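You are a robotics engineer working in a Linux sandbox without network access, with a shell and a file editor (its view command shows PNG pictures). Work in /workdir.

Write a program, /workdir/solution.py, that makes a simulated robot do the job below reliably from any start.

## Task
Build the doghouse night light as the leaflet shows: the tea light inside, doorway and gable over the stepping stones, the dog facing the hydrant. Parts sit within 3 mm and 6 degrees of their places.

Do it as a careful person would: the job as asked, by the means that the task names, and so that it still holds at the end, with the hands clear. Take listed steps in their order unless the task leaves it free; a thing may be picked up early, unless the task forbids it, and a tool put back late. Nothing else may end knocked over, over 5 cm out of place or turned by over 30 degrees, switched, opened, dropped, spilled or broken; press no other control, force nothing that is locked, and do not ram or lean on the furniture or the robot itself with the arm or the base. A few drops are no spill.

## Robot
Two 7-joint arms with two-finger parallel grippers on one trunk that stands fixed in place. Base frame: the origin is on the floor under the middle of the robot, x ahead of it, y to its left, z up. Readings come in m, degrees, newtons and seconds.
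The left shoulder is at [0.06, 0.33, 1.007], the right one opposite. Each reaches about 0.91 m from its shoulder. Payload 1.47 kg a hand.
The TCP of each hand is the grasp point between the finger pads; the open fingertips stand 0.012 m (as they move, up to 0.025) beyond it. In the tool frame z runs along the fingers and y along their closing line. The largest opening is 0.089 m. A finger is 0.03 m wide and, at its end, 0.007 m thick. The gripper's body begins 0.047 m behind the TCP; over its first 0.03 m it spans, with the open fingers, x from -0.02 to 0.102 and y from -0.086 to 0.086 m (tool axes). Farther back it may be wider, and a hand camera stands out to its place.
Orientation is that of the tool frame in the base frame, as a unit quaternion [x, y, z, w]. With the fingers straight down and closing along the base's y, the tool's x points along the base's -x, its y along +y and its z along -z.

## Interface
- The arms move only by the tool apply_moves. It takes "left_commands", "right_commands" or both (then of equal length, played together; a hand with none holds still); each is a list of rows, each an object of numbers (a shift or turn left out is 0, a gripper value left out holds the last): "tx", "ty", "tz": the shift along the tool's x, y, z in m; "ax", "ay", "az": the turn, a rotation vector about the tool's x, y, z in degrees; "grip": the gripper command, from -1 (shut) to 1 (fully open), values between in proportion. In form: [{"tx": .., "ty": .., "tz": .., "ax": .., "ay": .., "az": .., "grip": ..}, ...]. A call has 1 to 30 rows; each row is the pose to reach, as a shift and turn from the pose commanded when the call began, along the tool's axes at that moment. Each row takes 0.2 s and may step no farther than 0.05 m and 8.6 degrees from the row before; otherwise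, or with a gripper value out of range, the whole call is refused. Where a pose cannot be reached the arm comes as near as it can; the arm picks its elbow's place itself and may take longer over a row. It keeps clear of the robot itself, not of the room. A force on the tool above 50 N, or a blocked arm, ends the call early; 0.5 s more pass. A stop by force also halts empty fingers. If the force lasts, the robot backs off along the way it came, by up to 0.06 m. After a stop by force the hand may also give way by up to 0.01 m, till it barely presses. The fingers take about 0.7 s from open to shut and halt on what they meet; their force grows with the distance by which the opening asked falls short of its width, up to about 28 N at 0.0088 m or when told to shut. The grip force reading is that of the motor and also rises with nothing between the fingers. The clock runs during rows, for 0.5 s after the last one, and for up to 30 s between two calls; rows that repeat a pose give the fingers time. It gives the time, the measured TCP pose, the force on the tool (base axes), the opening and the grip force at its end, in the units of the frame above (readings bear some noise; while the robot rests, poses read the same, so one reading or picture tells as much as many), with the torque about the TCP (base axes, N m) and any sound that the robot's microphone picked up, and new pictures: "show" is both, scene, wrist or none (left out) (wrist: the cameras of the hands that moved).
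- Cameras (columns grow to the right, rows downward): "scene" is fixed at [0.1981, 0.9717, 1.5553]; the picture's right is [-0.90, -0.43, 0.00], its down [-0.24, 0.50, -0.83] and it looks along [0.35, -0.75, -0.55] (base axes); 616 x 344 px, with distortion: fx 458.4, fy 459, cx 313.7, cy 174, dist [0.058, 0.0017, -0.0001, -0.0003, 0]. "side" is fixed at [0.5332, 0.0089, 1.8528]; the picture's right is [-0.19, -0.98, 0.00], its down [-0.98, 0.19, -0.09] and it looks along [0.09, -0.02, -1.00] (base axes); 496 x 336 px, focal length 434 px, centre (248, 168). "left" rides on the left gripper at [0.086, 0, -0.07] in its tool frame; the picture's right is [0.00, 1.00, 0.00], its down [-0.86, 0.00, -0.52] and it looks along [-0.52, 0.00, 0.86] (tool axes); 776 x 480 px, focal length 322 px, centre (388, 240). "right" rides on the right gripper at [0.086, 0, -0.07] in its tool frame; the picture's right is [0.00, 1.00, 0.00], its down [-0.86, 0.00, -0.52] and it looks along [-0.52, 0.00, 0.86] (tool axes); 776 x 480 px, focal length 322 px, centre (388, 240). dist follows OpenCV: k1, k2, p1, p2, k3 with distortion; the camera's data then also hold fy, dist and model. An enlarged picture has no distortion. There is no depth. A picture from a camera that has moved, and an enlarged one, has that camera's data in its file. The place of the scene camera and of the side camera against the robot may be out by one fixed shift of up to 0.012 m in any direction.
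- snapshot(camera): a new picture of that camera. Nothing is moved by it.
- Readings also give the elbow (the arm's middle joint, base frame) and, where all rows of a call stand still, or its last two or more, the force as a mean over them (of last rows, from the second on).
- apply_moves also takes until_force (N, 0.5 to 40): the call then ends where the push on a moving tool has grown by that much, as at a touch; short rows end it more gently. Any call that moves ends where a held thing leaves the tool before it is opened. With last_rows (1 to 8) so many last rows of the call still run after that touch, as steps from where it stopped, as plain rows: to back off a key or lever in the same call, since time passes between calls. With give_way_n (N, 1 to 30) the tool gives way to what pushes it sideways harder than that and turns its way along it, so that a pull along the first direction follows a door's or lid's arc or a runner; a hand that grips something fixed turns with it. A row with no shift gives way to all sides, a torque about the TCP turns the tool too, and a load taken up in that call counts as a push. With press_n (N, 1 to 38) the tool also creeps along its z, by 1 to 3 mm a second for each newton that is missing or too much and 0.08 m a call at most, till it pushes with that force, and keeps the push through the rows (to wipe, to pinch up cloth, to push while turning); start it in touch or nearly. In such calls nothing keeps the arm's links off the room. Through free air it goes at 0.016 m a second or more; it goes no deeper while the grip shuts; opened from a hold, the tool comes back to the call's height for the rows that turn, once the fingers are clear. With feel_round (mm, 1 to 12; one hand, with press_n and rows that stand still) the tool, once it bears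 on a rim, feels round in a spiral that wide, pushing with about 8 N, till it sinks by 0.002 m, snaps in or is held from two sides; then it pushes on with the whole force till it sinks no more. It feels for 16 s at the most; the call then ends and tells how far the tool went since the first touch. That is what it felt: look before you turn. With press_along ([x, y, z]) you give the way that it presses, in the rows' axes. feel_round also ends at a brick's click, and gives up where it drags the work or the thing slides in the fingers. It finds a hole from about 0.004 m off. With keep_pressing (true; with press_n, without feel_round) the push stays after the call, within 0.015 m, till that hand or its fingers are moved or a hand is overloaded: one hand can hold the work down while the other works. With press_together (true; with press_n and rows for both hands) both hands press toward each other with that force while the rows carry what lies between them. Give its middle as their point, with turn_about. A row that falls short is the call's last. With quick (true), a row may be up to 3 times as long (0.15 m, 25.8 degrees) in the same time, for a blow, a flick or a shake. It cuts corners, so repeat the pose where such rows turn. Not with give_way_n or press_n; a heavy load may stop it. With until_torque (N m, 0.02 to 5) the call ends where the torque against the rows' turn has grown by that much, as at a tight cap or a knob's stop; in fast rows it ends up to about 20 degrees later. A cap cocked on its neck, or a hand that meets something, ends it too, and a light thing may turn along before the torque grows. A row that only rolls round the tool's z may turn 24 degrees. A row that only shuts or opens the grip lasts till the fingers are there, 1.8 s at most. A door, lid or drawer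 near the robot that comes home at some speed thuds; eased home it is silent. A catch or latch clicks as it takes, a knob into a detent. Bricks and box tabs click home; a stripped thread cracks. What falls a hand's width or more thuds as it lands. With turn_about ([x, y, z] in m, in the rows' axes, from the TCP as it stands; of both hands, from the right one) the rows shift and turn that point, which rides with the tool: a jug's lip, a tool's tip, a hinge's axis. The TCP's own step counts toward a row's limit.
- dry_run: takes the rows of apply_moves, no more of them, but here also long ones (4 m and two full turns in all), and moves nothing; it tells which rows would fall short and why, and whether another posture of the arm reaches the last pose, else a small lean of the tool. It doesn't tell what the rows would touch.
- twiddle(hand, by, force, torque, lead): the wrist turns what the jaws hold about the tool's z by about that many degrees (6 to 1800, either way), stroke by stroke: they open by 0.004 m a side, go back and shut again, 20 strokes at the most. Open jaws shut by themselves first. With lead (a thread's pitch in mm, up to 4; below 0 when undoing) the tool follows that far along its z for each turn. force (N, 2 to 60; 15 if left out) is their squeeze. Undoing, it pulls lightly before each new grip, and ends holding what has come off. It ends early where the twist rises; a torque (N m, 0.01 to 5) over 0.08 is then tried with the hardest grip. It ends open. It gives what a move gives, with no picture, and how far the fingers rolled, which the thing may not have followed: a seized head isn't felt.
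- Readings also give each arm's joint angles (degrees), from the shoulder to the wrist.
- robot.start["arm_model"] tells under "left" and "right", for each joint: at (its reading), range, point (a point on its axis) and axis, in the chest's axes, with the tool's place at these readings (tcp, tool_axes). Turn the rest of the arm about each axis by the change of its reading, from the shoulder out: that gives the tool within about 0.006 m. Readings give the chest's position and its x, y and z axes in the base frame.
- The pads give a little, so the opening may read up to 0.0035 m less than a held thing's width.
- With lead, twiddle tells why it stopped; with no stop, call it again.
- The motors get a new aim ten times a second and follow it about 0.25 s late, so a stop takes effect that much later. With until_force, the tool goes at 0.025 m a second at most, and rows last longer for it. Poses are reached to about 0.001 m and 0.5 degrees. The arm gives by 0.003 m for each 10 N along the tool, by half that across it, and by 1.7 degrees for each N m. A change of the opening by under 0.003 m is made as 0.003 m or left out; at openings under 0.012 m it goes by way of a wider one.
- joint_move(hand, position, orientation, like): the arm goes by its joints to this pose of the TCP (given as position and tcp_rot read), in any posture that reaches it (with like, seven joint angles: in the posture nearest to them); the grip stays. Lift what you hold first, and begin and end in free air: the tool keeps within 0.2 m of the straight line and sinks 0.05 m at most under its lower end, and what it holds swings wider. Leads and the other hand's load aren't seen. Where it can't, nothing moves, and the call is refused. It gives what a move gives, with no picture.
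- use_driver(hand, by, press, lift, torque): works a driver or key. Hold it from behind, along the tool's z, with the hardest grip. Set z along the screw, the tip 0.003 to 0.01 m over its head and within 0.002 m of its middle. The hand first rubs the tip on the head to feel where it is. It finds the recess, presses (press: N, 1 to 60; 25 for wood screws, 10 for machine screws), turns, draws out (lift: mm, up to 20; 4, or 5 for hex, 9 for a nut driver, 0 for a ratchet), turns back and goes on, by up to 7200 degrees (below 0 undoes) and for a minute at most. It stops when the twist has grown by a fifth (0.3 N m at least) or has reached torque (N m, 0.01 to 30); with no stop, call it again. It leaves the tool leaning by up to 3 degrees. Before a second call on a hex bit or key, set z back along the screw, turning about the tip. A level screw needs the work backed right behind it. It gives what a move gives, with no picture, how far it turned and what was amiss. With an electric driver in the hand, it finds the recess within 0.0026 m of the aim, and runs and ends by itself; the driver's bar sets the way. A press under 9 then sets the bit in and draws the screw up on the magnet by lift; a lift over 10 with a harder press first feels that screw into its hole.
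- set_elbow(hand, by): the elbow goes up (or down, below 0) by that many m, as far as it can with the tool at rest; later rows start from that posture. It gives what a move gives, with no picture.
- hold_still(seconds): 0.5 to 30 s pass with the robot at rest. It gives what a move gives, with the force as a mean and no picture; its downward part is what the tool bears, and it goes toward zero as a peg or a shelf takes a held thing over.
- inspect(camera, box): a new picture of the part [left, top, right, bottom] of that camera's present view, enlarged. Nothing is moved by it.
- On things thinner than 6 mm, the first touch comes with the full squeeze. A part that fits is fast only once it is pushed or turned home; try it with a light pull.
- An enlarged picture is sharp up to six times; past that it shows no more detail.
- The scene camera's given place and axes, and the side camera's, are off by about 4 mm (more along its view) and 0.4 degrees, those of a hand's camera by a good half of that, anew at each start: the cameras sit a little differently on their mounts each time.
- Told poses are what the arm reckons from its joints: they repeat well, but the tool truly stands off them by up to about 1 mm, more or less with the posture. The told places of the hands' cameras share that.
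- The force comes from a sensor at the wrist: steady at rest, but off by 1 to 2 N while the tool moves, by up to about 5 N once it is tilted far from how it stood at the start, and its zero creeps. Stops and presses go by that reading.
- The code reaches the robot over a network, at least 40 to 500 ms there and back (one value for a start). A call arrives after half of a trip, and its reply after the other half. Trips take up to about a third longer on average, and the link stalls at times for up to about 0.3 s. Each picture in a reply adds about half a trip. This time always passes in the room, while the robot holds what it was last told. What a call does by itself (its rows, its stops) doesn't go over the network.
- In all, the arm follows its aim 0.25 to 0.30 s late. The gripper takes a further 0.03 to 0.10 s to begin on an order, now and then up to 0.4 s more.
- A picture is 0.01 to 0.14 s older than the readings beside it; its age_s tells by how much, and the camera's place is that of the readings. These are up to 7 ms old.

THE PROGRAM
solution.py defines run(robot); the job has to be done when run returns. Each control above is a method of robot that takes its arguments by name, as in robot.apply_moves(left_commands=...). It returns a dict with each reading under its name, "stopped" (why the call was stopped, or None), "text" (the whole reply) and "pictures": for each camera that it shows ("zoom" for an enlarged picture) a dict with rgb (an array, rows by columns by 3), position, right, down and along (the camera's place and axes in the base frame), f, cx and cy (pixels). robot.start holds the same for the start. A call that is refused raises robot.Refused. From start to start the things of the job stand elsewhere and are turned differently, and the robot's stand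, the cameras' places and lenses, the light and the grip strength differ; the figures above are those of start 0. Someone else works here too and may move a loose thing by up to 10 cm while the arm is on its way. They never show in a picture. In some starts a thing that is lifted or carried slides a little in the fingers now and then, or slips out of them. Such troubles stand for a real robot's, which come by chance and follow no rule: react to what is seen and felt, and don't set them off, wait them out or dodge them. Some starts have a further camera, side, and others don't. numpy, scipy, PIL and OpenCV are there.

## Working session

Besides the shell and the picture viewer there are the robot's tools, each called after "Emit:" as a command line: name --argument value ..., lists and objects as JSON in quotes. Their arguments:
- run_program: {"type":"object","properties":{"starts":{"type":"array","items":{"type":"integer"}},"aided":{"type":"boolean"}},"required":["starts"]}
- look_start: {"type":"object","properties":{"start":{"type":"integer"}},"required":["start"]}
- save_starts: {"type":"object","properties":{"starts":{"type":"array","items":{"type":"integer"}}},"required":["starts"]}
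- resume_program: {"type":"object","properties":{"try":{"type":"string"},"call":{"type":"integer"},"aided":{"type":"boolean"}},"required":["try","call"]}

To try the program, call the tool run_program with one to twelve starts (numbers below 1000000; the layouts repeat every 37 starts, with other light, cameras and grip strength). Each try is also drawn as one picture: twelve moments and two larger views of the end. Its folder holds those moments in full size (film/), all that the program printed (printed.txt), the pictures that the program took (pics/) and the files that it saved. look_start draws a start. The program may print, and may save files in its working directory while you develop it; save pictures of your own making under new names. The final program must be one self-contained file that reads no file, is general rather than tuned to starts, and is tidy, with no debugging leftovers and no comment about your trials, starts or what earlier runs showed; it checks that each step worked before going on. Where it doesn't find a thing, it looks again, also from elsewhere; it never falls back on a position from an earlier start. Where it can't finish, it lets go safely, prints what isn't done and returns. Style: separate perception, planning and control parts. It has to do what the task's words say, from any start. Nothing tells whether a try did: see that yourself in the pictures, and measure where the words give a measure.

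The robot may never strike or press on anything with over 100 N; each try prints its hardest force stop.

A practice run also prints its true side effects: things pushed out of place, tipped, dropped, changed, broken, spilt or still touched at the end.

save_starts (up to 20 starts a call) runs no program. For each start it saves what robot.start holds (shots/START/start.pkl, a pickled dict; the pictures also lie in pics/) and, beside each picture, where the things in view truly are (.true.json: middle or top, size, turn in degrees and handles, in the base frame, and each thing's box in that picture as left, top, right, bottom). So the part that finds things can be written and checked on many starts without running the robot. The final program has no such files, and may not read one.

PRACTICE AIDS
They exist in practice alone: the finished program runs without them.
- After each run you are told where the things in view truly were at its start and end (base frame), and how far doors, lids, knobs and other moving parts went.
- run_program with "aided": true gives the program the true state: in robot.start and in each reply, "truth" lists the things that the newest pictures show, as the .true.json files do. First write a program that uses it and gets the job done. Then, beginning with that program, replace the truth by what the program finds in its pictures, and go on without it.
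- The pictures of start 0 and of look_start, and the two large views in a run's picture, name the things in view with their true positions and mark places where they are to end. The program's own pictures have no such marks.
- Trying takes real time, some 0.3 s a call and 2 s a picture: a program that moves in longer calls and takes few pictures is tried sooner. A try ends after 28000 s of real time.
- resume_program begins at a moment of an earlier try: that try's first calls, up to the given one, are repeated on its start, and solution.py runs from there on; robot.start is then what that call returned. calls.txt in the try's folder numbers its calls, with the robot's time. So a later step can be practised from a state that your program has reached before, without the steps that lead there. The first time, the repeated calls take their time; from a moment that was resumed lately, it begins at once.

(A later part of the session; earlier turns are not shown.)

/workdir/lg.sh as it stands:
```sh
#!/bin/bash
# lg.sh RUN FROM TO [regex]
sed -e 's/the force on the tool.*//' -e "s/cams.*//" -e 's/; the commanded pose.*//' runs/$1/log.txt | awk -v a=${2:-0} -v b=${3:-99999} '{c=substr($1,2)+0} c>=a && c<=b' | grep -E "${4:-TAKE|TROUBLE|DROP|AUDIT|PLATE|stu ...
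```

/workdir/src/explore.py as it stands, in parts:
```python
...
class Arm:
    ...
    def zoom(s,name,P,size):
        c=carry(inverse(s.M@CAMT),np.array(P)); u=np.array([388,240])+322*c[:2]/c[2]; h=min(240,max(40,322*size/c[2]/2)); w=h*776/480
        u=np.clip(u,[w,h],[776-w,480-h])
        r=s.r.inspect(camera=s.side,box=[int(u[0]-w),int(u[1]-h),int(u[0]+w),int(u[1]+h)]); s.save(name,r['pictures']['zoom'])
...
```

Emit:
run_program --starts '[38,39,40,41,44,45,47,57]'

```text
start 38: the program ran to its end; ended at 1046 s after 423 calls; force stops 0; side effects: none; picture: runs/019_start38/film.png
truly, at the start (base frame, m): house post middle [0.745, -0.09, 0.794], turned -90.0 degrees; house post middle [0.745, -0.14, 0.794], turned -90.0 degrees; house post middle [0.745, -0.19, 0.794], turned -90.0 degrees; house post middle [0.745, -0.24, 0.794], turned -90.0 degrees; fence post middle [0.619, -0.26, 0.776], turned -147.0 degrees; fence post middle [0.807, -0.35, 0.765], turned 12.0 degrees; window wall middle [0.74, 0.255, 0.785], turned -90.0 degrees; window wall middle [0.74, 0.35, 0.785], turned -90.0 degrees; window wall middle [0.74, 0.445, 0.785], turned -90.0 degrees; doorway wall middle [0.655, 0.255, 0.785], turned -90.0 degrees; picket fence middle [0.655, 0.35, 0.77], turned -90.0 degrees; picket fence middle [0.655, 0.445, 0.77], turned -90.0 degrees; picket fence middle [0.565, 0.255, 0.77], turned -90.0 degrees; wooden dog middle [0.491, 0.151, 0.775], turned -46.0 degrees; bone sign middle [0.565, 0.445, 0.772], turned -90.0 degrees; doghouse roof middle [0.641, -0.149, 0.781], turned -29.0 degrees
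truly, at the end (base frame, m): house post middle [0.686, 0.145, 0.797], turned -91.0 degrees; house post middle [0.611, 0.145, 0.797], turned -90.0 degrees; house post middle [0.685, 0.07, 0.797], turned -90.0 degrees; house post middle [0.61, 0.07, 0.797], turned -90.0 degrees; fence post middle [0.685, -0.006, 0.782], turned -89.0 degrees; fence post middle [0.61, -0.006, 0.782], turned 89.0 degrees; window wall middle [0.685, 0.107, 0.803], turned -90.0 degrees; window wall middle [0.648, 0.145, 0.803], turned 0.0 degrees; window wall middle [0.648, 0.069, 0.803], turned -180.0 degrees; doorway wall middle [0.611, 0.107, 0.803], turned -91.0 degrees; picket fence middle [0.61, 0.032, 0.788], turned -90.0 degrees; picket fence middle [0.648, -0.006, 0.788], turned 180.0 degrees; picket fence middle [0.685, 0.033, 0.788], turned -90.0 degrees; wooden dog middle [0.575, 0.042, 0.784], turned -90.0 degrees; bone sign middle [0.648, 0.107, 0.894], turned -90.0 degrees; doghouse roof middle [0.647, 0.107, 0.86], turned -90.0 degrees
The doghouse is built.
robot time 1046s, 423 calls

start 39: the program ran to its end; ended at 1131 s after 426 calls; force stops 0; side effects: none; picture: runs/019_start39/film.png
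truly, at the start (base frame, m): house post middle [0.695, -0.14, 0.794], turned -90.0 degrees; house post middle [0.695, -0.19, 0.794], turned -90.0 degrees; house post middle [0.695, -0.24, 0.794], turned -90.0 degrees; house post middle [0.695, -0.29, 0.794], turned -90.0 degrees; fence post middle [0.729, -0.01, 0.776], turned -109.0 degrees; fence post middle [0.732, -0.102, 0.776], turned -139.0 degrees; window wall middle [0.69, 0.205, 0.785], turned -90.0 degrees; window wall middle [0.69, 0.3, 0.785], turned -90.0 degrees; window wall middle [0.69, 0.395, 0.785], turned -90.0 degrees; doorway wall middle [0.605, 0.205, 0.785], turned -90.0 degrees; picket fence middle [0.605, 0.3, 0.77], turned -90.0 degrees; picket fence middle [0.605, 0.395, 0.77], turned -90.0 degrees; picket fence middle [0.515, 0.205, 0.77], turned -90.0 degrees; wooden dog middle [0.697, 0.115, 0.775], turned -106.0 degrees; bone sign middle [0.515, 0.395, 0.772], turned -90.0 degrees; doghouse roof middle [0.791, -0.333, 0.772], turned -62.0 degrees
truly, at the end (base frame, m): house post middle [0.636, 0.095, 0.797], turned -90.0 degrees; house post middle [0.56, 0.095, 0.797], turned -90.0 degrees; house post middle [0.635, 0.02, 0.797], turned -90.0 degrees; house post middle [0.56, 0.02, 0.797], turned -90.0 degrees; fence post middle [0.635, -0.055, 0.782], turned -90.0 degrees; fence post middle [0.56, -0.055, 0.782], turned -178.0 degrees; window wall middle [0.635, 0.058, 0.804], turned -91.0 degrees; window wall middle [0.598, 0.095, 0.803], turned -180.0 degrees; window wall middle [0.598, 0.02, 0.803], turned 180.0 degrees; doorway wall middle [0.559, 0.057, 0.804], turned -89.0 degrees; picket fence middle [0.56, -0.017, 0.788], turned -89.0 degrees; picket fence middle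 [0.598, -0.055, 0.788], turned 179.0 degrees; picket fence middle [0.635, -0.018, 0.788], turned -90.0 degrees; wooden dog middle [0.525, -0.008, 0.784], turned -90.0 degrees; bone sign middle [0.596, 0.058, 0.894], turned -89.0 degrees; doghouse roof middle [0.596, 0.057, 0.86], turned -89.0 degrees
The doghouse is built.
robot time 1130s, 426 calls

start 40: the program ran to its end; ended at 1279 s after 473 calls; force stops 0; side effects: none; picture: runs/019_start40/film.png
truly, at the start (base frame, m): house post middle [0.695, -0.19, 0.794], turned -90.0 degrees; house post middle [0.695, -0.24, 0.794], turned -90.0 degrees; house post middle [0.695, -0.29, 0.794], turned -90.0 degrees; house post middle [0.695, -0.34, 0.794], turned -90.0 degrees; fence post middle [0.743, -0.438, 0.765], turned 142.0 degrees; fence post middle [0.671, -0.497, 0.765], turned -147.0 degrees; window wall middle [0.69, 0.155, 0.785], turned -90.0 degrees; window wall middle [0.69, 0.25, 0.785], turned -90.0 degrees; window wall middle [0.69, 0.345, 0.785], turned -90.0 degrees; doorway wall middle [0.605, 0.155, 0.785], turned -90.0 degrees; picket fence middle [0.605, 0.25, 0.77], turned -90.0 degrees; picket fence middle [0.605, 0.345, 0.77], turned -90.0 degrees; picket fence middle [0.515, 0.155, 0.77], turned -90.0 degrees; wooden dog middle [0.718, 0.42, 0.764], turned -155.0 degrees; bone sign middle [0.515, 0.345, 0.772], turned -90.0 degrees; doghouse roof middle [0.506, -0.286, 0.781], turned 76.0 degrees
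truly, at the end (base frame, m): house post middle [0.636, 0.045, 0.797], turned -90.0 degrees; house post middle [0.561, 0.045, 0.797], turned 2.0 degrees; house post middle [0.636, -0.03, 0.797], turned -90.0 degrees; house post middle [0.56, -0.03, 0.797], turned -90.0 degrees; fence post middle [0.636, -0.105, 0.782], turned -180.0 degrees; fence post middle [0.561, -0.105, 0.782], turned -89.0 degrees; window wall middle [0.636, 0.008, 0.803], turned -90.0 degrees; window wall middle [0.599, 0.045, 0.803], turned 0.0 degrees; window wall middle [0.599, -0.03, 0.803], turned 180.0 degrees; doorway wall middle [0.561, 0.007, 0.803], turned -91.0 degrees; picket fence middle [0.56, -0.067, 0.788], turned -90.0 degrees; picket fence middle [0.598, -0.105, 0.788], turned 179.0 degrees; picket fence middle [0.636, -0.068, 0.788], turned -90.0 degrees; wooden dog middle [0.526, -0.058, 0.784], turned -90.0 degrees; bone sign middle [0.599, 0.008, 0.894], turned -89.0 degrees; doghouse roof middle [0.599, 0.008, 0.86], turned 90.0 degrees
Setback: something is not where it was
The doghouse is built.
robot time 1279s, 473 calls

start 41: the program ran to its end; ended at 1216 s after 419 calls; force stops 0; side effects: none; picture: runs/019_start41/film.png
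truly, at the start (base frame, m): house post middle [0.695, -0.19, 0.794], turned -90.0 degrees; house post middle [0.695, -0.24, 0.794], turned -90.0 degrees; house post middle [0.695, -0.29, 0.794], turned -90.0 degrees; house post middle [0.695, -0.34, 0.794], turned -90.0 degrees; fence post middle [0.715, -0.139, 0.776], turned 112.0 degrees; fence post middle [0.563, -0.403, 0.776], turned -164.0 degrees; window wall middle [0.69, 0.155, 0.785], turned -90.0 degrees; window wall middle [0.69, 0.25, 0.785], turned -90.0 degrees; window wall middle [0.69, 0.345, 0.785], turned -90.0 degrees; doorway wall middle [0.605, 0.155, 0.785], turned -90.0 degrees; picket fence middle [0.605, 0.25, 0.77], turned -90.0 degrees; picket fence middle [0.605, 0.345, 0.77], turned -90.0 degrees; picket fence middle [0.515, 0.155, 0.77], turned -90.0 degrees; wooden dog middle [0.56, 0.221, 0.775], turned -100.0 degrees; bone sign middle [0.515, 0.345, 0.772], turned -90.0 degrees; doghouse roof middle [0.592, -0.235, 0.781], turned 18.0 degrees
truly, at the end (base frame, m): house post middle [0.635, 0.045, 0.797], turned -90.0 degrees; house post middle [0.56, 0.045, 0.797], turned -90.0 degrees; house post middle [0.635, -0.03, 0.797], turned -90.0 degrees; house post middle [0.56, -0.03, 0.797], turned -90.0 degrees; fence post middle [0.635, -0.105, 0.782], turned 89.0 degrees; fence post middle [0.56, -0.105, 0.782], turned -90.0 degrees; window wall middle [0.635, 0.008, 0.803], turned -90.0 degrees; window wall middle [0.598, 0.045, 0.803], turned 0.0 degrees; window wall middle [0.598, -0.03, 0.803], turned 180.0 degrees; doorway wall middle [0.561, 0.007, 0.803], turned -90.0 degrees; picket fence middle [0.56, -0.068, 0.788], turned -90.0 degrees; picket fence middle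 [0.597, -0.105, 0.788], turned -180.0 degrees; picket fence middle [0.635, -0.068, 0.788], turned -90.0 degrees; wooden dog middle [0.525, -0.058, 0.784], turned -90.0 degrees; bone sign middle [0.597, 0.007, 0.894], turned -90.0 degrees; doghouse roof middle [0.598, 0.007, 0.86], turned 90.0 degrees
The doghouse is built.
robot time 1216s, 419 calls

start 44: the program ran to its end; ended at 1130 s after 423 calls; force stops 0; side effects: none; picture: runs/019_start44/film.png
truly, at the start (base frame, m): house post middle [0.745, -0.19, 0.794], turned -90.0 degrees; house post middle [0.745, -0.24, 0.794], turned -90.0 degrees; house post middle [0.745, -0.29, 0.794], turned -90.0 degrees; house post middle [0.745, -0.34, 0.794], turned -90.0 degrees; fence post middle [0.818, -0.374, 0.765], turned 87.0 degrees; fence post middle [0.718, -0.5, 0.765], turned -36.0 degrees; window wall middle [0.74, 0.155, 0.785], turned -90.0 degrees; window wall middle [0.74, 0.25, 0.785], turned -90.0 degrees; window wall middle [0.74, 0.345, 0.785], turned -90.0 degrees; doorway wall middle [0.655, 0.155, 0.785], turned -90.0 degrees; picket fence middle [0.655, 0.25, 0.77], turned -90.0 degrees; picket fence middle [0.655, 0.345, 0.77], turned -90.0 degrees; picket fence middle [0.565, 0.155, 0.77], turned -90.0 degrees; wooden dog middle [0.517, 0.164, 0.775], turned -45.0 degrees; bone sign middle [0.565, 0.345, 0.772], turned -90.0 degrees; doghouse roof middle [0.579, -0.259, 0.781], turned 8.0 degrees
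truly, at the end (base frame, m): house post middle [0.685, 0.045, 0.797], turned -90.0 degrees; house post middle [0.61, 0.045, 0.797], turned -89.0 degrees; house post middle [0.685, -0.03, 0.797], turned -90.0 degrees; house post middle [0.61, -0.03, 0.797], turned -90.0 degrees; fence post middle [0.61, -0.105, 0.782], turned 90.0 degrees; fence post middle [0.685, -0.105, 0.782], turned 0.0 degrees; window wall middle [0.685, 0.008, 0.803], turned -90.0 degrees; window wall middle [0.648, 0.045, 0.803], turned 180.0 degrees; window wall middle [0.648, -0.03, 0.803], turned -180.0 degrees; doorway wall middle [0.61, 0.008, 0.803], turned -91.0 degrees; picket fence middle [0.61, -0.067, 0.788], turned -90.0 degrees; picket fence middle [0.647, -0.105, 0.788], turned 180.0 degrees; picket fence middle [0.686, -0.067, 0.788], turned -90.0 degrees; wooden dog middle [0.575, -0.058, 0.784], turned -90.0 degrees; bone sign middle [0.648, 0.007, 0.894], turned -90.0 degrees; doghouse roof middle [0.648, 0.007, 0.86], turned 90.0 degrees
The doghouse is built.
robot time 1130s, 423 calls

start 45: the program ran to its end; ended at 1030 s after 423 calls; force stops 0; side effects: none; picture: runs/019_start45/film.png
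truly, at the start (base frame, m): house post middle [0.695, -0.19, 0.794], turned -90.0 degrees; house post middle [0.695, -0.24, 0.794], turned -90.0 degrees; house post middle [0.695, -0.29, 0.794], turned -90.0 degrees; house post middle [0.695, -0.34, 0.794], turned -90.0 degrees; fence post middle [0.555, -0.439, 0.776], turned -63.0 degrees; fence post middle [0.73, -0.414, 0.776], turned 21.0 degrees; window wall middle [0.69, 0.155, 0.785], turned -90.0 degrees; window wall middle [0.69, 0.25, 0.785], turned -90.0 degrees; window wall middle [0.69, 0.345, 0.785], turned -90.0 degrees; doorway wall middle [0.605, 0.155, 0.785], turned -90.0 degrees; picket fence middle [0.605, 0.25, 0.77], turned -90.0 degrees; picket fence middle [0.605, 0.345, 0.77], turned -90.0 degrees; picket fence middle [0.515, 0.155, 0.77], turned -90.0 degrees; wooden dog middle [0.746, 0.255, 0.764], turned -150.0 degrees; bone sign middle [0.515, 0.345, 0.772], turned -90.0 degrees; doghouse roof middle [0.482, -0.248, 0.781], turned 167.0 degrees
truly, at the end (base frame, m): house post middle [0.635, 0.045, 0.797], turned -90.0 degrees; house post middle [0.56, 0.045, 0.797], turned -89.0 degrees; house post middle [0.635, -0.03, 0.797], turned -90.0 degrees; house post middle [0.56, -0.03, 0.797], turned -90.0 degrees; fence post middle [0.56, -0.105, 0.782], turned 0.0 degrees; fence post middle [0.635, -0.105, 0.782], turned 90.0 degrees; window wall middle [0.635, 0.007, 0.803], turned -90.0 degrees; window wall middle [0.598, 0.045, 0.803], turned 180.0 degrees; window wall middle [0.598, -0.03, 0.803], turned 179.0 degrees; doorway wall middle [0.56, 0.007, 0.803], turned -90.0 degrees; picket fence middle [0.56, -0.067, 0.788], turned -90.0 degrees; picket fence middle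 [0.598, -0.105, 0.788], turned 179.0 degrees; picket fence middle [0.636, -0.068, 0.788], turned -90.0 degrees; wooden dog middle [0.525, -0.058, 0.784], turned -90.0 degrees; bone sign middle [0.598, 0.007, 0.894], turned -89.0 degrees; doghouse roof middle [0.598, 0.007, 0.86], turned 90.0 degrees
The doghouse is built.
robot time 1030s, 423 calls

start 47: the program ran to its end; ended at 1093 s after 440 calls; force stops 0; side effects: none; picture: runs/019_start47/film.png
truly, at the start (base frame, m): house post middle [0.695, -0.14, 0.794], turned -90.0 degrees; house post middle [0.695, -0.19, 0.794], turned -90.0 degrees; house post middle [0.695, -0.24, 0.794], turned -90.0 degrees; house post middle [0.695, -0.29, 0.794], turned -90.0 degrees; fence post middle [0.716, -0.447, 0.765], turned 68.0 degrees; fence post middle [0.79, -0.315, 0.765], turned 167.0 degrees; window wall middle [0.69, 0.205, 0.785], turned -90.0 degrees; window wall middle [0.69, 0.3, 0.785], turned -90.0 degrees; window wall middle [0.69, 0.395, 0.785], turned -90.0 degrees; doorway wall middle [0.605, 0.205, 0.785], turned -90.0 degrees; picket fence middle [0.605, 0.3, 0.77], turned -90.0 degrees; picket fence middle [0.605, 0.395, 0.77], turned -90.0 degrees; picket fence middle [0.515, 0.205, 0.77], turned -90.0 degrees; wooden dog middle [0.707, 0.472, 0.764], turned -21.0 degrees; bone sign middle [0.515, 0.395, 0.772], turned -90.0 degrees; doghouse roof middle [0.573, -0.19, 0.781], turned -122.0 degrees
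truly, at the end (base frame, m): house post middle [0.635, 0.095, 0.797], turned -90.0 degrees; house post middle [0.56, 0.095, 0.797], turned -89.0 degrees; house post middle [0.635, 0.02, 0.797], turned -90.0 degrees; house post middle [0.56, 0.02, 0.797], turned -90.0 degrees; fence post middle [0.635, -0.055, 0.782], turned 91.0 degrees; fence post middle [0.56, -0.055, 0.782], turned -180.0 degrees; window wall middle [0.635, 0.058, 0.803], turned -90.0 degrees; window wall middle [0.598, 0.095, 0.803], turned -180.0 degrees; window wall middle [0.598, 0.02, 0.803], turned -180.0 degrees; doorway wall middle [0.561, 0.057, 0.803], turned -90.0 degrees; picket fence middle [0.56, -0.018, 0.788], turned -90.0 degrees; picket fence middle [0.597, -0.056, 0.788], turned 180.0 degrees; picket fence middle [0.636, -0.017, 0.788], turned -90.0 degrees; wooden dog middle [0.525, -0.008, 0.784], turned -90.0 degrees; bone sign middle [0.598, 0.058, 0.894], turned -89.0 degrees; doghouse roof middle [0.598, 0.058, 0.86], turned -90.0 degrees
The doghouse is built.
robot time 1093s, 440 calls

start 57: the program ran to its end; ended at 1449 s after 499 calls; force stops 0; side effects: none; picture: runs/019_start57/film.png
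truly, at the start (base frame, m): house post middle [0.695, -0.14, 0.794], turned -90.0 degrees; house post middle [0.695, -0.19, 0.794], turned -90.0 degrees; house post middle [0.695, -0.24, 0.794], turned -90.0 degrees; house post middle [0.695, -0.29, 0.794], turned -90.0 degrees; fence post middle [0.698, -0.042, 0.776], turned -154.0 degrees; fence post middle [0.727, -0.449, 0.765], turned 61.0 degrees; window wall middle [0.69, 0.205, 0.785], turned -90.0 degrees; window wall middle [0.69, 0.3, 0.785], turned -90.0 degrees; window wall middle [0.69, 0.395, 0.785], turned -90.0 degrees; doorway wall middle [0.605, 0.205, 0.785], turned -90.0 degrees; picket fence middle [0.605, 0.3, 0.77], turned -90.0 degrees; picket fence middle [0.605, 0.395, 0.77], turned -90.0 degrees; picket fence middle [0.515, 0.205, 0.77], turned -90.0 degrees; wooden dog middle [0.417, 0.279, 0.764], turned 158.0 degrees; bone sign middle [0.515, 0.395, 0.772], turned -90.0 degrees; doghouse roof middle [0.783, -0.317, 0.772], turned -172.0 degrees
truly, at the end (base frame, m): house post middle [0.635, 0.095, 0.797], turned -90.0 degrees; house post middle [0.56, 0.095, 0.797], turned -90.0 degrees; house post middle [0.635, 0.02, 0.797], turned -90.0 degrees; house post middle [0.56, 0.02, 0.797], turned -90.0 degrees; fence post middle [0.635, -0.055, 0.782], turned -179.0 degrees; fence post middle [0.56, -0.055, 0.782], turned 90.0 degrees; window wall middle [0.636, 0.058, 0.803], turned -90.0 degrees; window wall middle [0.598, 0.095, 0.803], turned -180.0 degrees; window wall middle [0.597, 0.02, 0.803], turned -179.0 degrees; doorway wall middle [0.56, 0.057, 0.803], turned -90.0 degrees; picket fence middle [0.56, -0.018, 0.788], turned -90.0 degrees; picket fence middle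 [0.598, -0.055, 0.788], turned 179.0 degrees; picket fence middle [0.635, -0.017, 0.788], turned -90.0 degrees; wooden dog middle [0.525, -0.007, 0.784], turned -90.0 degrees; bone sign middle [0.598, 0.058, 0.894], turned -91.0 degrees; doghouse roof middle [0.598, 0.057, 0.86], turned -90.0 degrees
Setback: the left arm was stopped on its way: stopped in row 7 (left hand): the held thing left the tool; the commanded pose is now the measured one
Setback: stopped in row 5 (left hand): the held thing left the tool; the commanded pose is now the measured one
The doghouse is built.
robot time 1449s, 499 calls
```

```bash
cd /workdir && cmp <(head -$(wc -l < final.py) solution.py) final.py && echo "solution = final + dev hooks"; for s in 57 40; do echo "=== $s"; W=170 ./lg.sh 019_start$s 45 999 'TROUBLE|search|LOST|SET DOWN|AUDIT|aim None|PLATE|GONE|-> (rack|mat)'; done; grep -c "aim None" runs/019_start*/log.txt
cat > tmp/endpics.py <<'E'
import sys,glob,cv2,numpy as np
rows=[]
for d in sys.argv[2:]:
    fs=sorted(glob.glob(d+'/pics/*zoom.png'),key=lambda f:int(f.split('/')[-1].split('_')[0]))[-3:]
    ims=[cv2.resize(cv2.imread(f),(620,384),interpolation=cv2.INTER_AREA) for f in fs]
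    cv2.putText(ims[0],d.split('/')[-1],(6,24),0,.8,(0,255,255),2); rows.append(np.hstack(ims))
cv2.imwrite(sys.argv[1],np.vstack(rows))
E
python3 tmp/endpics.py tmp/e1.png runs/019_start{38,39,40,41}; python3 tmp/endpics.py tmp/e2.png runs/019_start{44,45,47,57}
```

```text
solution = final + dev hooks
=== 57
[304 866s] TROUBLE the left arm was stopped on its way: stopped in row 7 (left hand): the held thing left the tool
[310 880s] search 1s [('picket fence', ([-23, 340, -17], 90, np.float64(0.72)))]
[321 918s] AUDIT 3 of 13 unbuilt [] 3.4s
[321 918s] search 0s []
[321 918s] TAKE picket fence left at [-24, 340, -17] w65 lean 0/0 cost 10.2 skew 0 -> mat [-58, -266, -18]
[334 965s] TROUBLE stopped in row 5 (left hand): the held thing left the tool
[339 977s] search 1s [('picket fence', ([-73, -291, -17], 90, np.float64(0.79)))]
[352 1022s] AUDIT 3 of 13 unbuilt [] 3.6s
[352 1022s] search 0s []
[352 1022s] TAKE picket fence left at [-73, -291, -17] w65 lean 60/30 cost 23.4 skew 0 -> rack [-85, 150, -18]
[396 1151s] AUDIT 3 of 14 unbuilt [] 4.0s
[396 1151s] search 0s []
[498 1439s] AUDIT 3 of 19 unbuilt [] 4.7s
[498 1439s] search 0s []
=== 40
[60 202s]   review [('tea light', 'GONE'), ('fence post', '(-0.14 0.35 -0.09 | 0.57 0.24 -0.27) 0.66'), ('tree', '(-0.25 -0.58 -0.20 | 0.42 -0.16 0.32) 0.86')] cam (-0.48
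[60 202s] TROUBLE something is not where it was
[68 229s] search 1s [('tea light', ([-68, -548, -11], 0, np.float64(0.93)))]
[78 260s] AUDIT 3 of 0 unbuilt [] 0.2s
[78 260s] search 0s []
[357 962s] AUDIT 3 of 14 unbuilt [] 3.7s
[357 962s] search 0s []
[430 1155s]    aim None 2.9s
[472 1269s] AUDIT 3 of 19 unbuilt [] 4.6s
[472 1269s] search 0s []
runs/019_start38/log.txt:0
runs/019_start39/log.txt:0
runs/019_start40/log.txt:1
runs/019_start41/log.txt:0
runs/019_start44/log.txt:0
runs/019_start45/log.txt:0
runs/019_start47/log.txt:0
runs/019_start57/log.txt:0
```

View /workdir/tmp/e2.png

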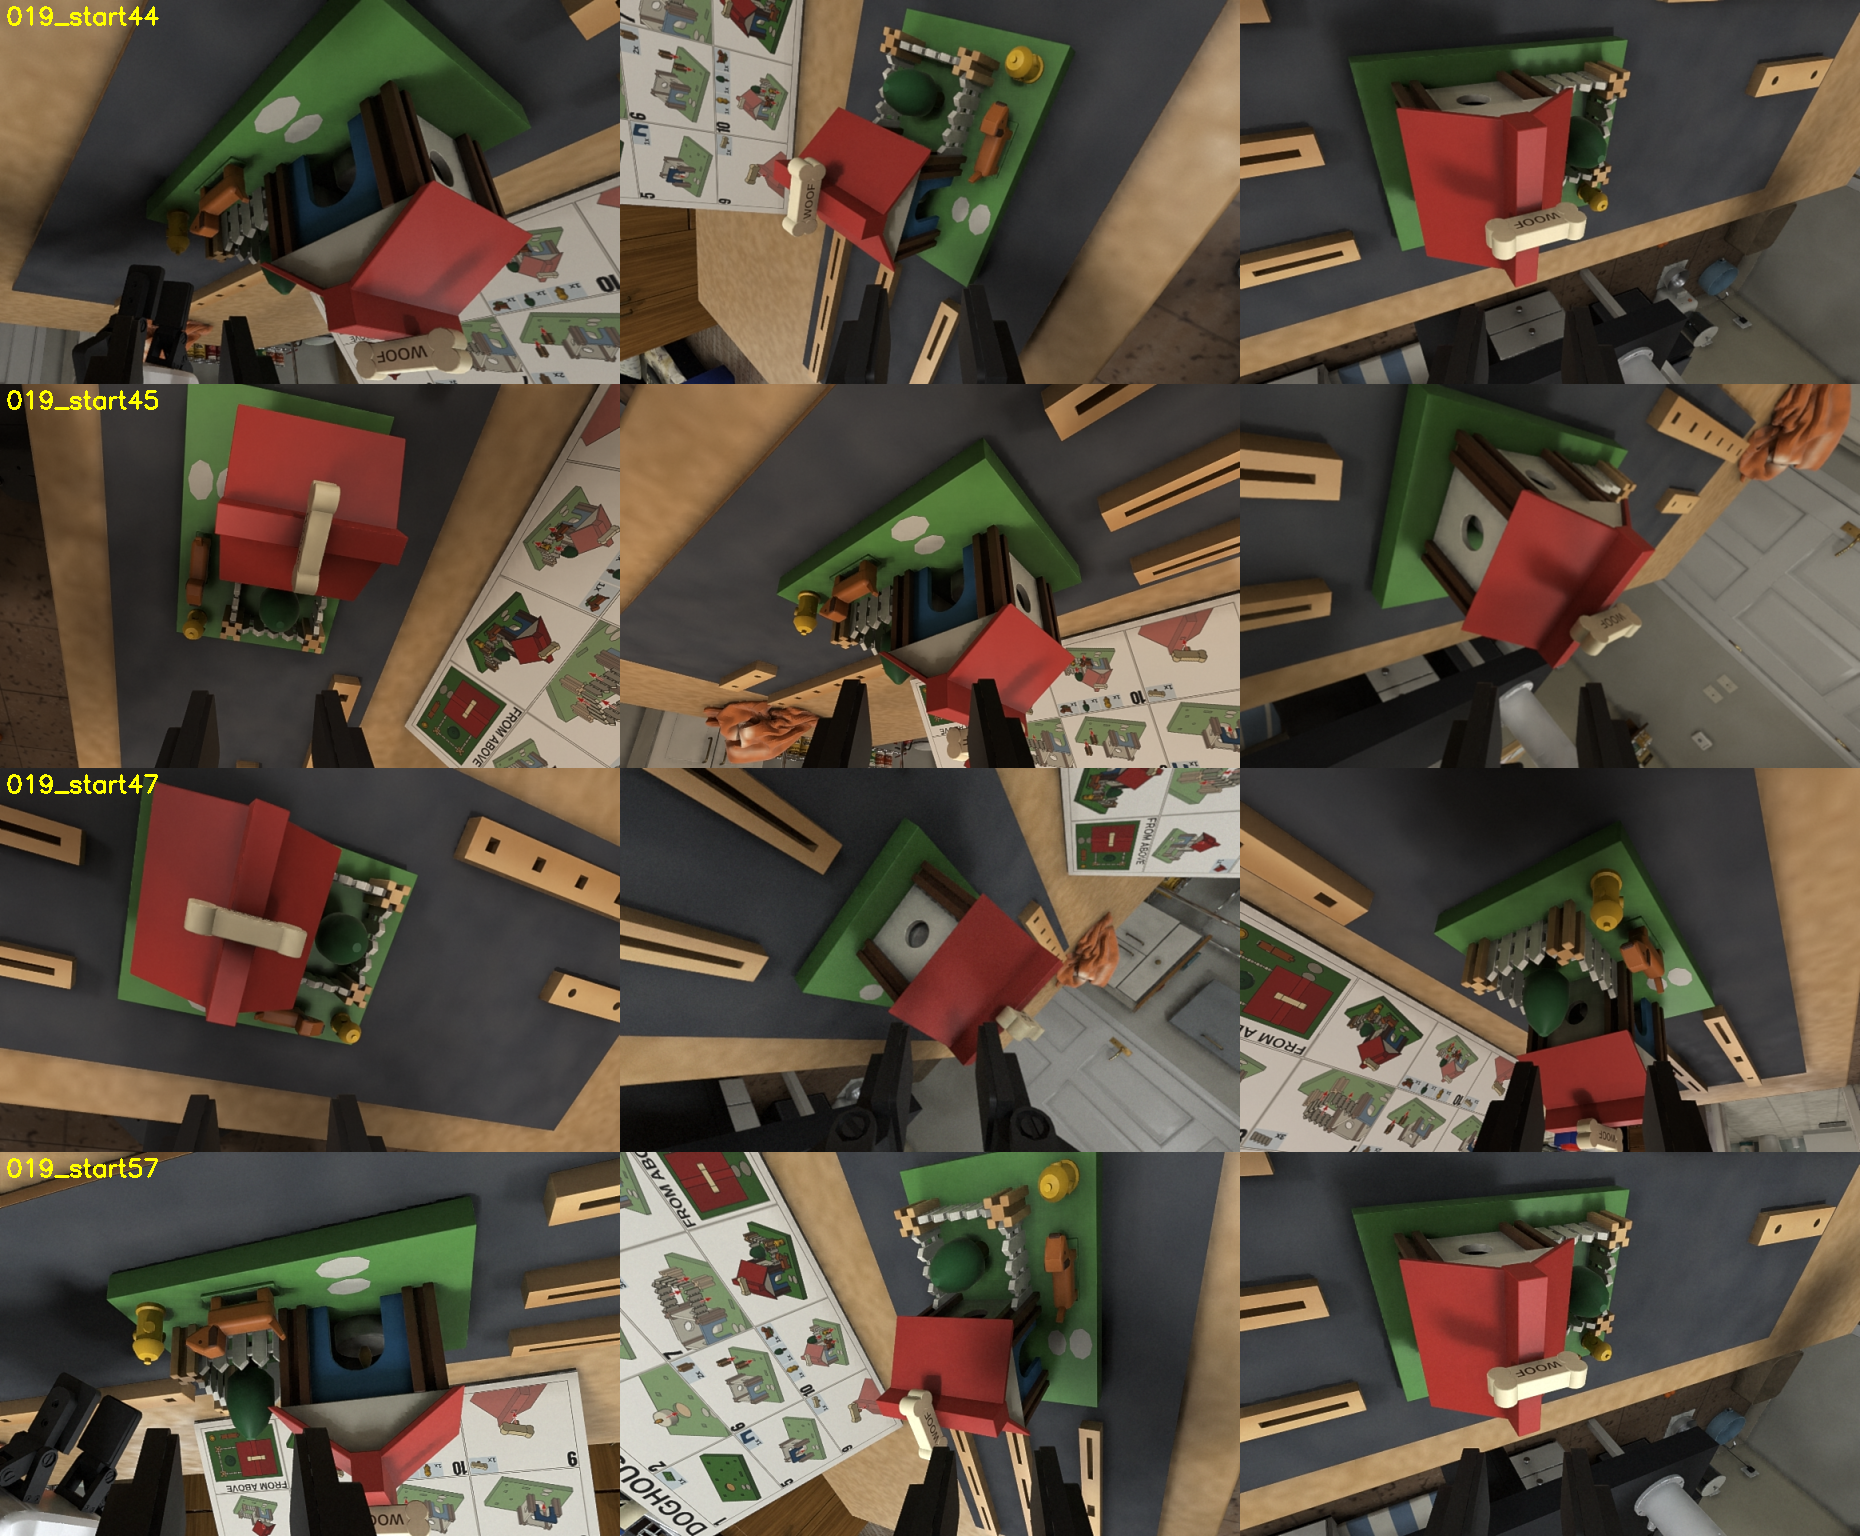

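```bash
cd /workdir && head -30 src/a_geom.py && cat mk.sh && wc -l src/*.py
```

```text
import collections
import contextlib
import functools
import itertools
from dataclasses import dataclass, field

import cv2
import numpy as np
from scipy.spatial import ConvexHull
from scipy.spatial.transform import Rotation

MM = 1e-3
X, Y, Z = np.eye(3)


# ======================================================================
# Geometry
# ======================================================================

def unit(v):
    v = np.asarray(v, float)
    return v / np.maximum(np.linalg.norm(v, axis=-1, keepdims=True), 1e-12)


def pose(position=(0, 0, 0), rotation=None):
    T = np.eye(4)
    T[:3, 3] = position
    if rotation is not None:
        T[:3, :3] = rotation
    return T
#!/bin/bash
cd /workdir/src; F="a_geom.py b_shape.py c_kit.py d_fit.py e_find.py e_scene.py f_robot.py g_motion.py h_plan.py i_arm.py j_build.py"
cat $F > ../final.py
if [ "$1" = final ]; then cp ../final.py ../solution.py; else cat ../final.py z_dev.py $2 > ../solution.py; fi
python3 -c "import ast;ast.parse(open('/workdir/solution.py').read())"; wc -l ../solution.py
    94 src/a_geom.py
   178 src/b_shape.py
   274 src/c_kit.py
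   197 src/d_fit.py
   379 src/e_find.py
   299 src/e_scene.py
    54 src/explore.py
   134 src/f_robot.py
   169 src/g_motion.py
   358 src/h_plan.py
   264 src/i_arm.py
   379 src/j_build.py
    54 src/kin.py
   118 src/z_dev.py
    20 src/z_drop.py
  2971 total
```

```bash
cd /workdir && cat src/j_build.py
```

```text
# ======================================================================
# Control: looking for the parts
# ======================================================================

STEEP, ANY, OBLIQUE = (74, 86), (50, 62, 74, 86), (30, 42, 54)

# Stretches of the table (mm on the tray), the arm that looks at each, and from how many sides.
SURVEY = [(((-200, 220), (100, 490)), 0, 3), (((-200, 160), (-160, 140)), 0, 2),
          (((-200, 220), (-380, -40)), 1, 4), (((-200, 220), (-560, -260)), 1, 3)]
TABLE = (-205, 265), (-580, 520)
SEARCH_HEIGHTS = (-20, -5, 12)
SEARCH_ORDER = [ROOF, TEA_LIGHT, TREE, HYDRANT, DOG, BONE, DOORWAY, WALL, FENCE, HOUSE_POST, FENCE_POST]


def around(centre, across, up=0.0):
    """The corners of a box round a point."""
    return centre + box(across, across, up)


class Scout:
    """Moves the cameras about until the places of all parts are known."""

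    def __init__(self, crew):
        self.crew = crew
        self.last_eyes = collections.defaultdict(list)

    @property
    def scene(self):
        return self.crew.scene

    def begin(self):
        self.crew.scene = Scene(self.find_plate())
        views = self.survey()
        errors = self.scene.calibrate(views)
        for arm in self.crew.arms:
            arm.mount, arm.cast = errors.get(arm.side, (arm.mount, arm.cast))
        self.scene.search_all(views, self.scene.grid(*TABLE, SEARCH_HEIGHTS, 5), self.missing())
        self.scene.clutter = find_clutter(self.scene.evidence(views), self.scene.tray)

    def find_plate(self):
        for y in (0.0, 0.15, -0.15):
            points = np.array([(x, y + dy, PLATE_HEIGHT) for x in np.linspace(0.46, 0.74, 5)
                               for dy in np.linspace(-0.23, 0.25, 5)])
            for arm in self.crew.arms:
                plates = map(fit_plate, self.crew.pictures(points, 0.45, [(60, 75)], [arm]))
                plate = next(filter(None, plates), None)
                if plate:
                    return plate
        raise Trouble("the base plate is not in sight")

    def fresh_pictures(self, topic, *wishes, **options):
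        """Views from other sides than the last time that this topic was looked at."""
        views = self.crew.pictures(*wishes, earlier=self.last_eyes[topic], **options)
        self.last_eyes[topic] = [view.eye for view in views[1:]]
        return views

    def survey(self):
        views = []
        for stretch, index, count in SURVEY:
            points = self.scene.grid(*stretch, [RACK_TOP], 60)
            views += self.fresh_pictures(stretch, points, 0.4, [STEEP] + [ANY] * (count - 1), [self.crew.arms[index]])
        return views

    def missing(self):
        return sorted((p for p in self.scene.parts if p.T is None), key=lambda p: SEARCH_ORDER.index(p.kind))

    def update(self):
        """Looks for parts that have gone missing, or that are needed now, and studies those only glimpsed."""
        def wanted():
            needed = {seat.kind for seat in self.scene.open_seats[:1]} - {part.kind for part in self.scene.loose()}
            return [part for part in self.missing() if not part.sought or part.kind in needed]

        for _ in range(2):
            for part in wanted():
                if part.T is None and part.last_seen is not None:
                    self.search_near(part)
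            if wanted():
                self.search_table()
            for part in self.missing():
                part.sought = True
            for part in self.scene.loose():
                if not part.studied:
                    self.study(part)
            if all(part.sought for part in self.missing()):
                return

    def search_near(self, part):
        x, y, _ = carry(inverse(self.scene.tray.T), carry(part.last_seen, part.shape.middle)) / MM
        stretch = [np.clip((c - 135, c + 135), *limits) for c, limits in zip((x, y), TABLE)]
        views = self.fresh_pictures(part, self.scene.grid(*stretch, [RACK_TOP], 45), 0.3, [STEEP, ANY, ANY])
        self.scene.anchor(views)
        self.scene.search_all(views, self.scene.grid(*stretch, SEARCH_HEIGHTS, 4), self.missing())

    def search_table(self):
        views = self.survey()
        self.scene.anchor(views)
        self.scene.review(views, self.scene.loose())
        self.scene.search_all(views, self.scene.grid(*TABLE, (*SEARCH_HEIGHTS, 40, 80), 5), self.missing())

    def study(self, part):
        points = carry(part.T, part.shape.skin_point[::1 + len(part.shape.skin_point) // 40])
        points = np.vstack([points, part.middle + 0.03 * Z])
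        window = around(part.middle, part.shape.radius + 0.025, part.shape.radius)
        views = self.fresh_pictures(part, points, 0.22, [(62, 74, 86), OBLIQUE], window=window, through=[part])
        self.scene.study(views, part)

    def audit(self):
        """Looks over the plate: at all that is built on it, and for what may have fallen there."""
        scene = self.scene
        points = scene.grid((-80, 45), (-125, 45), [0, 50], 30, scene.plate)
        window = scene.grid((-110, 80), (-160, 85), [-20, 120], 120, scene.plate)
        views = self.fresh_pictures("plate", points, 0.3, [STEEP, OBLIQUE, OBLIQUE], window=window,
                                    through=list(scene.built.values()))
        scene.audit(views)
        scene.search_all(views, scene.grid((-110, 80), (-160, 85), (*SEARCH_HEIGHTS, 40), 4), self.missing())


# ======================================================================
# Control: building
# ======================================================================

TOUCH = 5.0
PATIENCE = 24
SIDESTEPS = np.array([(0, 0), (0, 0), (0.3, 0.6), (-0.3, -0.6), (-1, 1), (1, -1)]) * MM


class Builder:
    def __init__(self, robot):
        self.crew = Crew(robot)
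        self.scout = Scout(self.crew)
        self.patience, self.in_doubt = PATIENCE, False

    @property
    def scene(self):
        return self.crew.scene

    def build(self):
        """Works on the first open seat till none is left, or till many attempts have brought no progress."""
        self.crew.unfold()
        self.scout.begin()
        most = 0
        while self.patience > 0 and (self.scene.open_seats or self.in_doubt):
            self.patience -= 1
            try:
                self.look()
                if self.scene.open_seats:
                    self.work_on(self.scene.open_seats[0])
            except Trouble as trouble:
                print(f"Setback: {trouble}")
                self.in_doubt = True
                with contextlib.suppress(Trouble):
                    self.recover()
            if len(self.scene.built) > most:
                most, self.patience = len(self.scene.built), PATIENCE

    def look(self):
        self.scout.update()
        if self.in_doubt:
            self.scout.audit()
            self.scout.update()
            self.in_doubt = False

    def work_on(self, seat):
        """Makes one transfer toward filling a seat. The work is looked over before the roof shuts it, and when done."""
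        transfer = next_transfer(self.scene, self.crew.arms, seat)
        if transfer is None:
            self.patience -= 4
            for part in self.scene.loose():
                part.studied &= part.kind is not seat.kind
            raise Trouble(f"no {seat.kind.name} can be brought to its place")
        try:
            self.take(transfer)
            self.put(transfer)
        except Trouble:
            transfer.part.failures[transfer.manner] += transfer.part.T is not None
            raise
        left = self.scene.open_seats
        self.in_doubt = not left or (left[0].kind is ROOF and seat.kind is not ROOF)

    def take(self, transfer):
        arm, part, grip, scene = transfer.arm, transfer.part, transfer.grip, self.scene
        depth, (postures, onward) = scene.seat_of(part).depth, transfer.postures
        opening = finger_room(part.T @ transfer.taking, grip.width, depth, scene.obstacles(part))
        self.crew.make_room(arm, joint_line(arm, postures[2], onward[2]))
        self.crew.spread(arm, opening)
        self.crew.bring(arm, part.T @ transfer.taking @ shift(z=-STAND_OFF), postures[1], postures)

        view = arm.close_up(around(part.middle, part.shape.radius + 0.03, 0.02))
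        if not scene.confirm(view, part):
            raise Trouble("something is not where it was")
        arm.trust(view)

        tool = part.T @ transfer.taking
        stopped = arm.line(tool @ shift(z=-0.8 * STAND_OFF), until_force=6) or arm.line(tool, until_force=6)
        if stopped and gap(arm.T, tool)[0] < 1.5 * MM:
            stopped = None
        scene.unbuild(part)
        if not stopped:
            arm.open_to(0.0)
        if stopped or not arm.holds(grip.width, skew=gap(grip.tool, transfer.taking)[1]):
            arm.open_to(opening)
            arm.line(arm.T @ shift(z=-STAND_OFF), step=0.01)
            raise Trouble(stopped or "the jaws did not close on it")
        scene.held, arm.load, arm.grasp, arm.width = part, part, inverse(grip.tool), grip.width
        stopped = arm.line(moved(arm.T, (depth + 2 * HOVER) * Z), until_force=15)
        if stopped or not arm.holds(grip.width):
            raise Trouble(stopped or "it slipped out of the jaws")

    def put(self, transfer):
        arm, seat = transfer.arm, transfer.seat
        postures, eyes = self.postures_over(transfer), []
        self.crew.bring(arm, self.tool_over(transfer, seat.depth + 2 * HOVER), postures[2], postures)
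        for attempt, sidestep in enumerate(SIDESTEPS):
            observer = self.line_up(transfer, eyes)
            room = release_room(self.tool_over(transfer), arm.width, seat.depth, self.scene.obstacles())
            if room is None:
                raise Trouble("no room for the fingers with this hold")
            short, opening = room
            tool, depth = self.tool_over(transfer, short, sidestep), max(seat.depth - short, 0)
            self.guarded(arm, moved(tool, (depth + 4 * MM) * Z))
            height = self.lower(arm, tool, depth, TOUCH + attempt)
            if height < (2 if depth else 4) * MM:
                self.release(arm, observer, seat, opening)
                return
            self.guarded(arm, moved(arm.T, (depth + 1.5 * HOVER - height) * Z), 20)
        raise Trouble("it does not go in")

    def tool_over(self, transfer, height=0.0, sidestep=(0, 0)):
        """The pose of the tool that holds its load at a height over the seat."""
        target = moved(self.scene.true_pose(transfer.seat) @ shift(*sidestep), height * Z)
        return target @ transfer.symmetry @ inverse(transfer.arm.grasp)

    def postures_over(self, transfer):
        postures = postures_at(transfer.arm, self.tool_over(transfer), transfer.seat.depth, self.scene.obstacles())
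        if postures is None:
            raise Trouble("the place is out of reach with this hold")
        return postures

    def line_up(self, transfer, eyes):
        """Measures and corrects how the held part hovers over its seat; gives the arm that watches, if one can."""
        arm, seat = transfer.arm, transfer.seat
        observer = self.post_observer(transfer, eyes)
        for _ in range(3):
            self.sight(arm, observer, seat)
            tool = self.tool_over(transfer, seat.depth + 1.5 * HOVER)
            distance, angle = gap(arm.T, moved(tool, (arm.T[2, 3] - tool[2, 3]) * Z))
            if distance < 2.5 * MM and angle < 2.5:
                break
            if not hand_clear(arm, tool, self.scene.obstacles(), MM):
                raise Trouble("no room for the hand with this hold")
            crowded = arm.room_for(self.postures_over(transfer)) < 0.02
            if crowded:
                self.crew.park(arm.partner)
            self.guarded(arm, tool)
            if crowded:
                observer = self.post_observer(transfer, eyes)
        return observer

    def lower(self, arm, tool, depth, force):
        """Lowers the load toward a pose of the tool till it bears, more firmly once it is in. Gives the height left."""
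        heights = np.r_[depth + np.arange(3, -4, -1) * MM, np.arange(depth - 5 * MM, -3.5 * MM, -2 * MM)]
        for push in (force, force + 6):
            arm.follow([moved(tool, height * Z) for height in heights], until_force=push)
            if not arm.holds(arm.width):
                raise Trouble("it slipped out of the jaws")
            height = arm.T[2, 3] - tool[2, 3]
            if not 2 * MM < height < depth - 2.5 * MM:
                break
            heights = np.arange(height, -4 * MM, -1.5 * MM)
        return height

    def guarded(self, arm, goal, force=8):
        stopped = arm.line(goal, until_force=force)
        if stopped:
            raise Trouble(stopped)

    def post_observer(self, transfer, eyes):
        """Has the other arm watch the held part and its seat, if it can, from another side than the earlier eyes."""
        arm, part, postures = transfer.arm, transfer.part, self.postures_over(transfer)
        mouth = transfer.seat.T[:3, 3] + transfer.seat.depth * Z
        low = part.shape.skin_point[np.argsort(part.shape.skin_point @ part.T[2, :3])]
        low = carry(part.T, low[:int(0.6 * len(low)):1 + len(low) // 40])
        points = np.vstack([low, around(mouth + 2 * MM * Z, 0.4 * part.shape.radius)[::2]])
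        for distance in (0.24, 0.36):
            outlook = Outlook(points, distance, (25, 35, 45, 55), [arm.camera[:3, 3], *eyes], arm.T[:3, 1])
            observer = self.crew.aim(outlook, [arm.partner], postures)
            if observer:
                eyes.append(observer.camera[:3, 3])
                return observer
        return None

    def watch(self, arm, observer, part, seat):
        """Views of a part at a seat by the arm's own camera and by the observer's."""
        window = np.vstack([carry(part.T, part.shape.corners), around(seat.T[:3, 3], 0.05)])
        views = [arm.close_up(window)]
        if observer:
            hand = [Body(hand_shape(arm.opening, as_screen), arm.T) for as_screen in (True, False)]
            views.append(observer.close_up(window, hand))
        return views

    def sight(self, arm, observer, seat):
        """Measures how the part sits in the hand, and how the hand stands to the seat."""
        views = self.watch(arm, observer, arm.load, seat)
        if not arm.holds(arm.width):
            raise Trouble("it slipped out of the jaws")
        self.scene.anchor(views)
        if observer and seat in self.scene.seats:
            self.scene.follow_plate(views)
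        arm.trust(views[0])
        arm.load.T = arm.T @ arm.grasp
        if not self.scene.locate_held(views, arm.T, seat):
            raise Trouble("it does not show in the hand")
        arm.trust(views[0])
        arm.grasp = inverse(arm.T) @ arm.load.T

    def release(self, arm, observer, seat, opening):
        part = self.let_go(arm, opening)
        if seat.depth:
            if self.scene.check_seated(self.watch(arm, observer, part, seat), part, seat):
                if seat in self.scene.seats:
                    self.scene.built[seat] = part
            else:
                raise Trouble("it does not sit right")

    def let_go(self, arm, opening):
        part = arm.load
        self.scene.held = arm.load = None
        part.studied = part.dropped = False
        arm.open_to(max(opening, 13 * MM))
        arm.line(arm.T @ shift(z=-STAND_OFF), step=5 * MM, until_force=10)
        return part

    def recover(self):
        """Gets the hands empty and off whatever they have met."""
        for arm in self.crew.arms:
            if arm.load and not arm.holds(arm.width):
                arm.load.dropped = True
                self.scene.forget(arm.load)
                self.scene.held = arm.load = None
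            if arm.load:
                self.set_down(arm)

    def set_down(self, arm):
        """Puts what an arm holds into a rack or on the mat."""
        planner = Planner(self.scene, [arm], arm.load)
        for transfer in itertools.islice(planner.refuges(Grip(inverse(arm.grasp), arm.width)), 2):
            try:
                return self.put(transfer)
            except Trouble:
                if not arm.load or not arm.holds(arm.width):
                    return self.recover()
        for place in planner.resting_places(as_it_is=True):
            tool = moved(place.T, 0.035 * Z) @ inverse(arm.grasp)
            q, met = arm.chain.solve([tool])
            if met[0] and self.crew.travel(arm, tool, q[0]):
                break
        arm.line(moved(arm.T, (PLATE_HEIGHT - 0.05 - arm.load.bottom) * Z), step=3 * MM, until_force=3)
        self.let_go(arm, arm.width + 10 * MM)

    def finish(self):
        """Lets go of what is still held, and takes the hands away."""
        with contextlib.suppress(Trouble):
            self.recover()
        for arm in 2 * self.crew.arms:
            with contextlib.suppress(Trouble):
                self.crew.park(arm)


def run(robot):
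    builder = Builder(robot)
    try:
        builder.build()
    except (Trouble, robot.Refused) as trouble:
        print(f"Stopped: {trouble}")
    builder.finish()
    undone = [seat.kind.name for seat in builder.scene.open_seats] if builder.scene else ["everything"]
    print("Not in place: " + ", ".join(undone) if undone else "The doghouse is built.")
```

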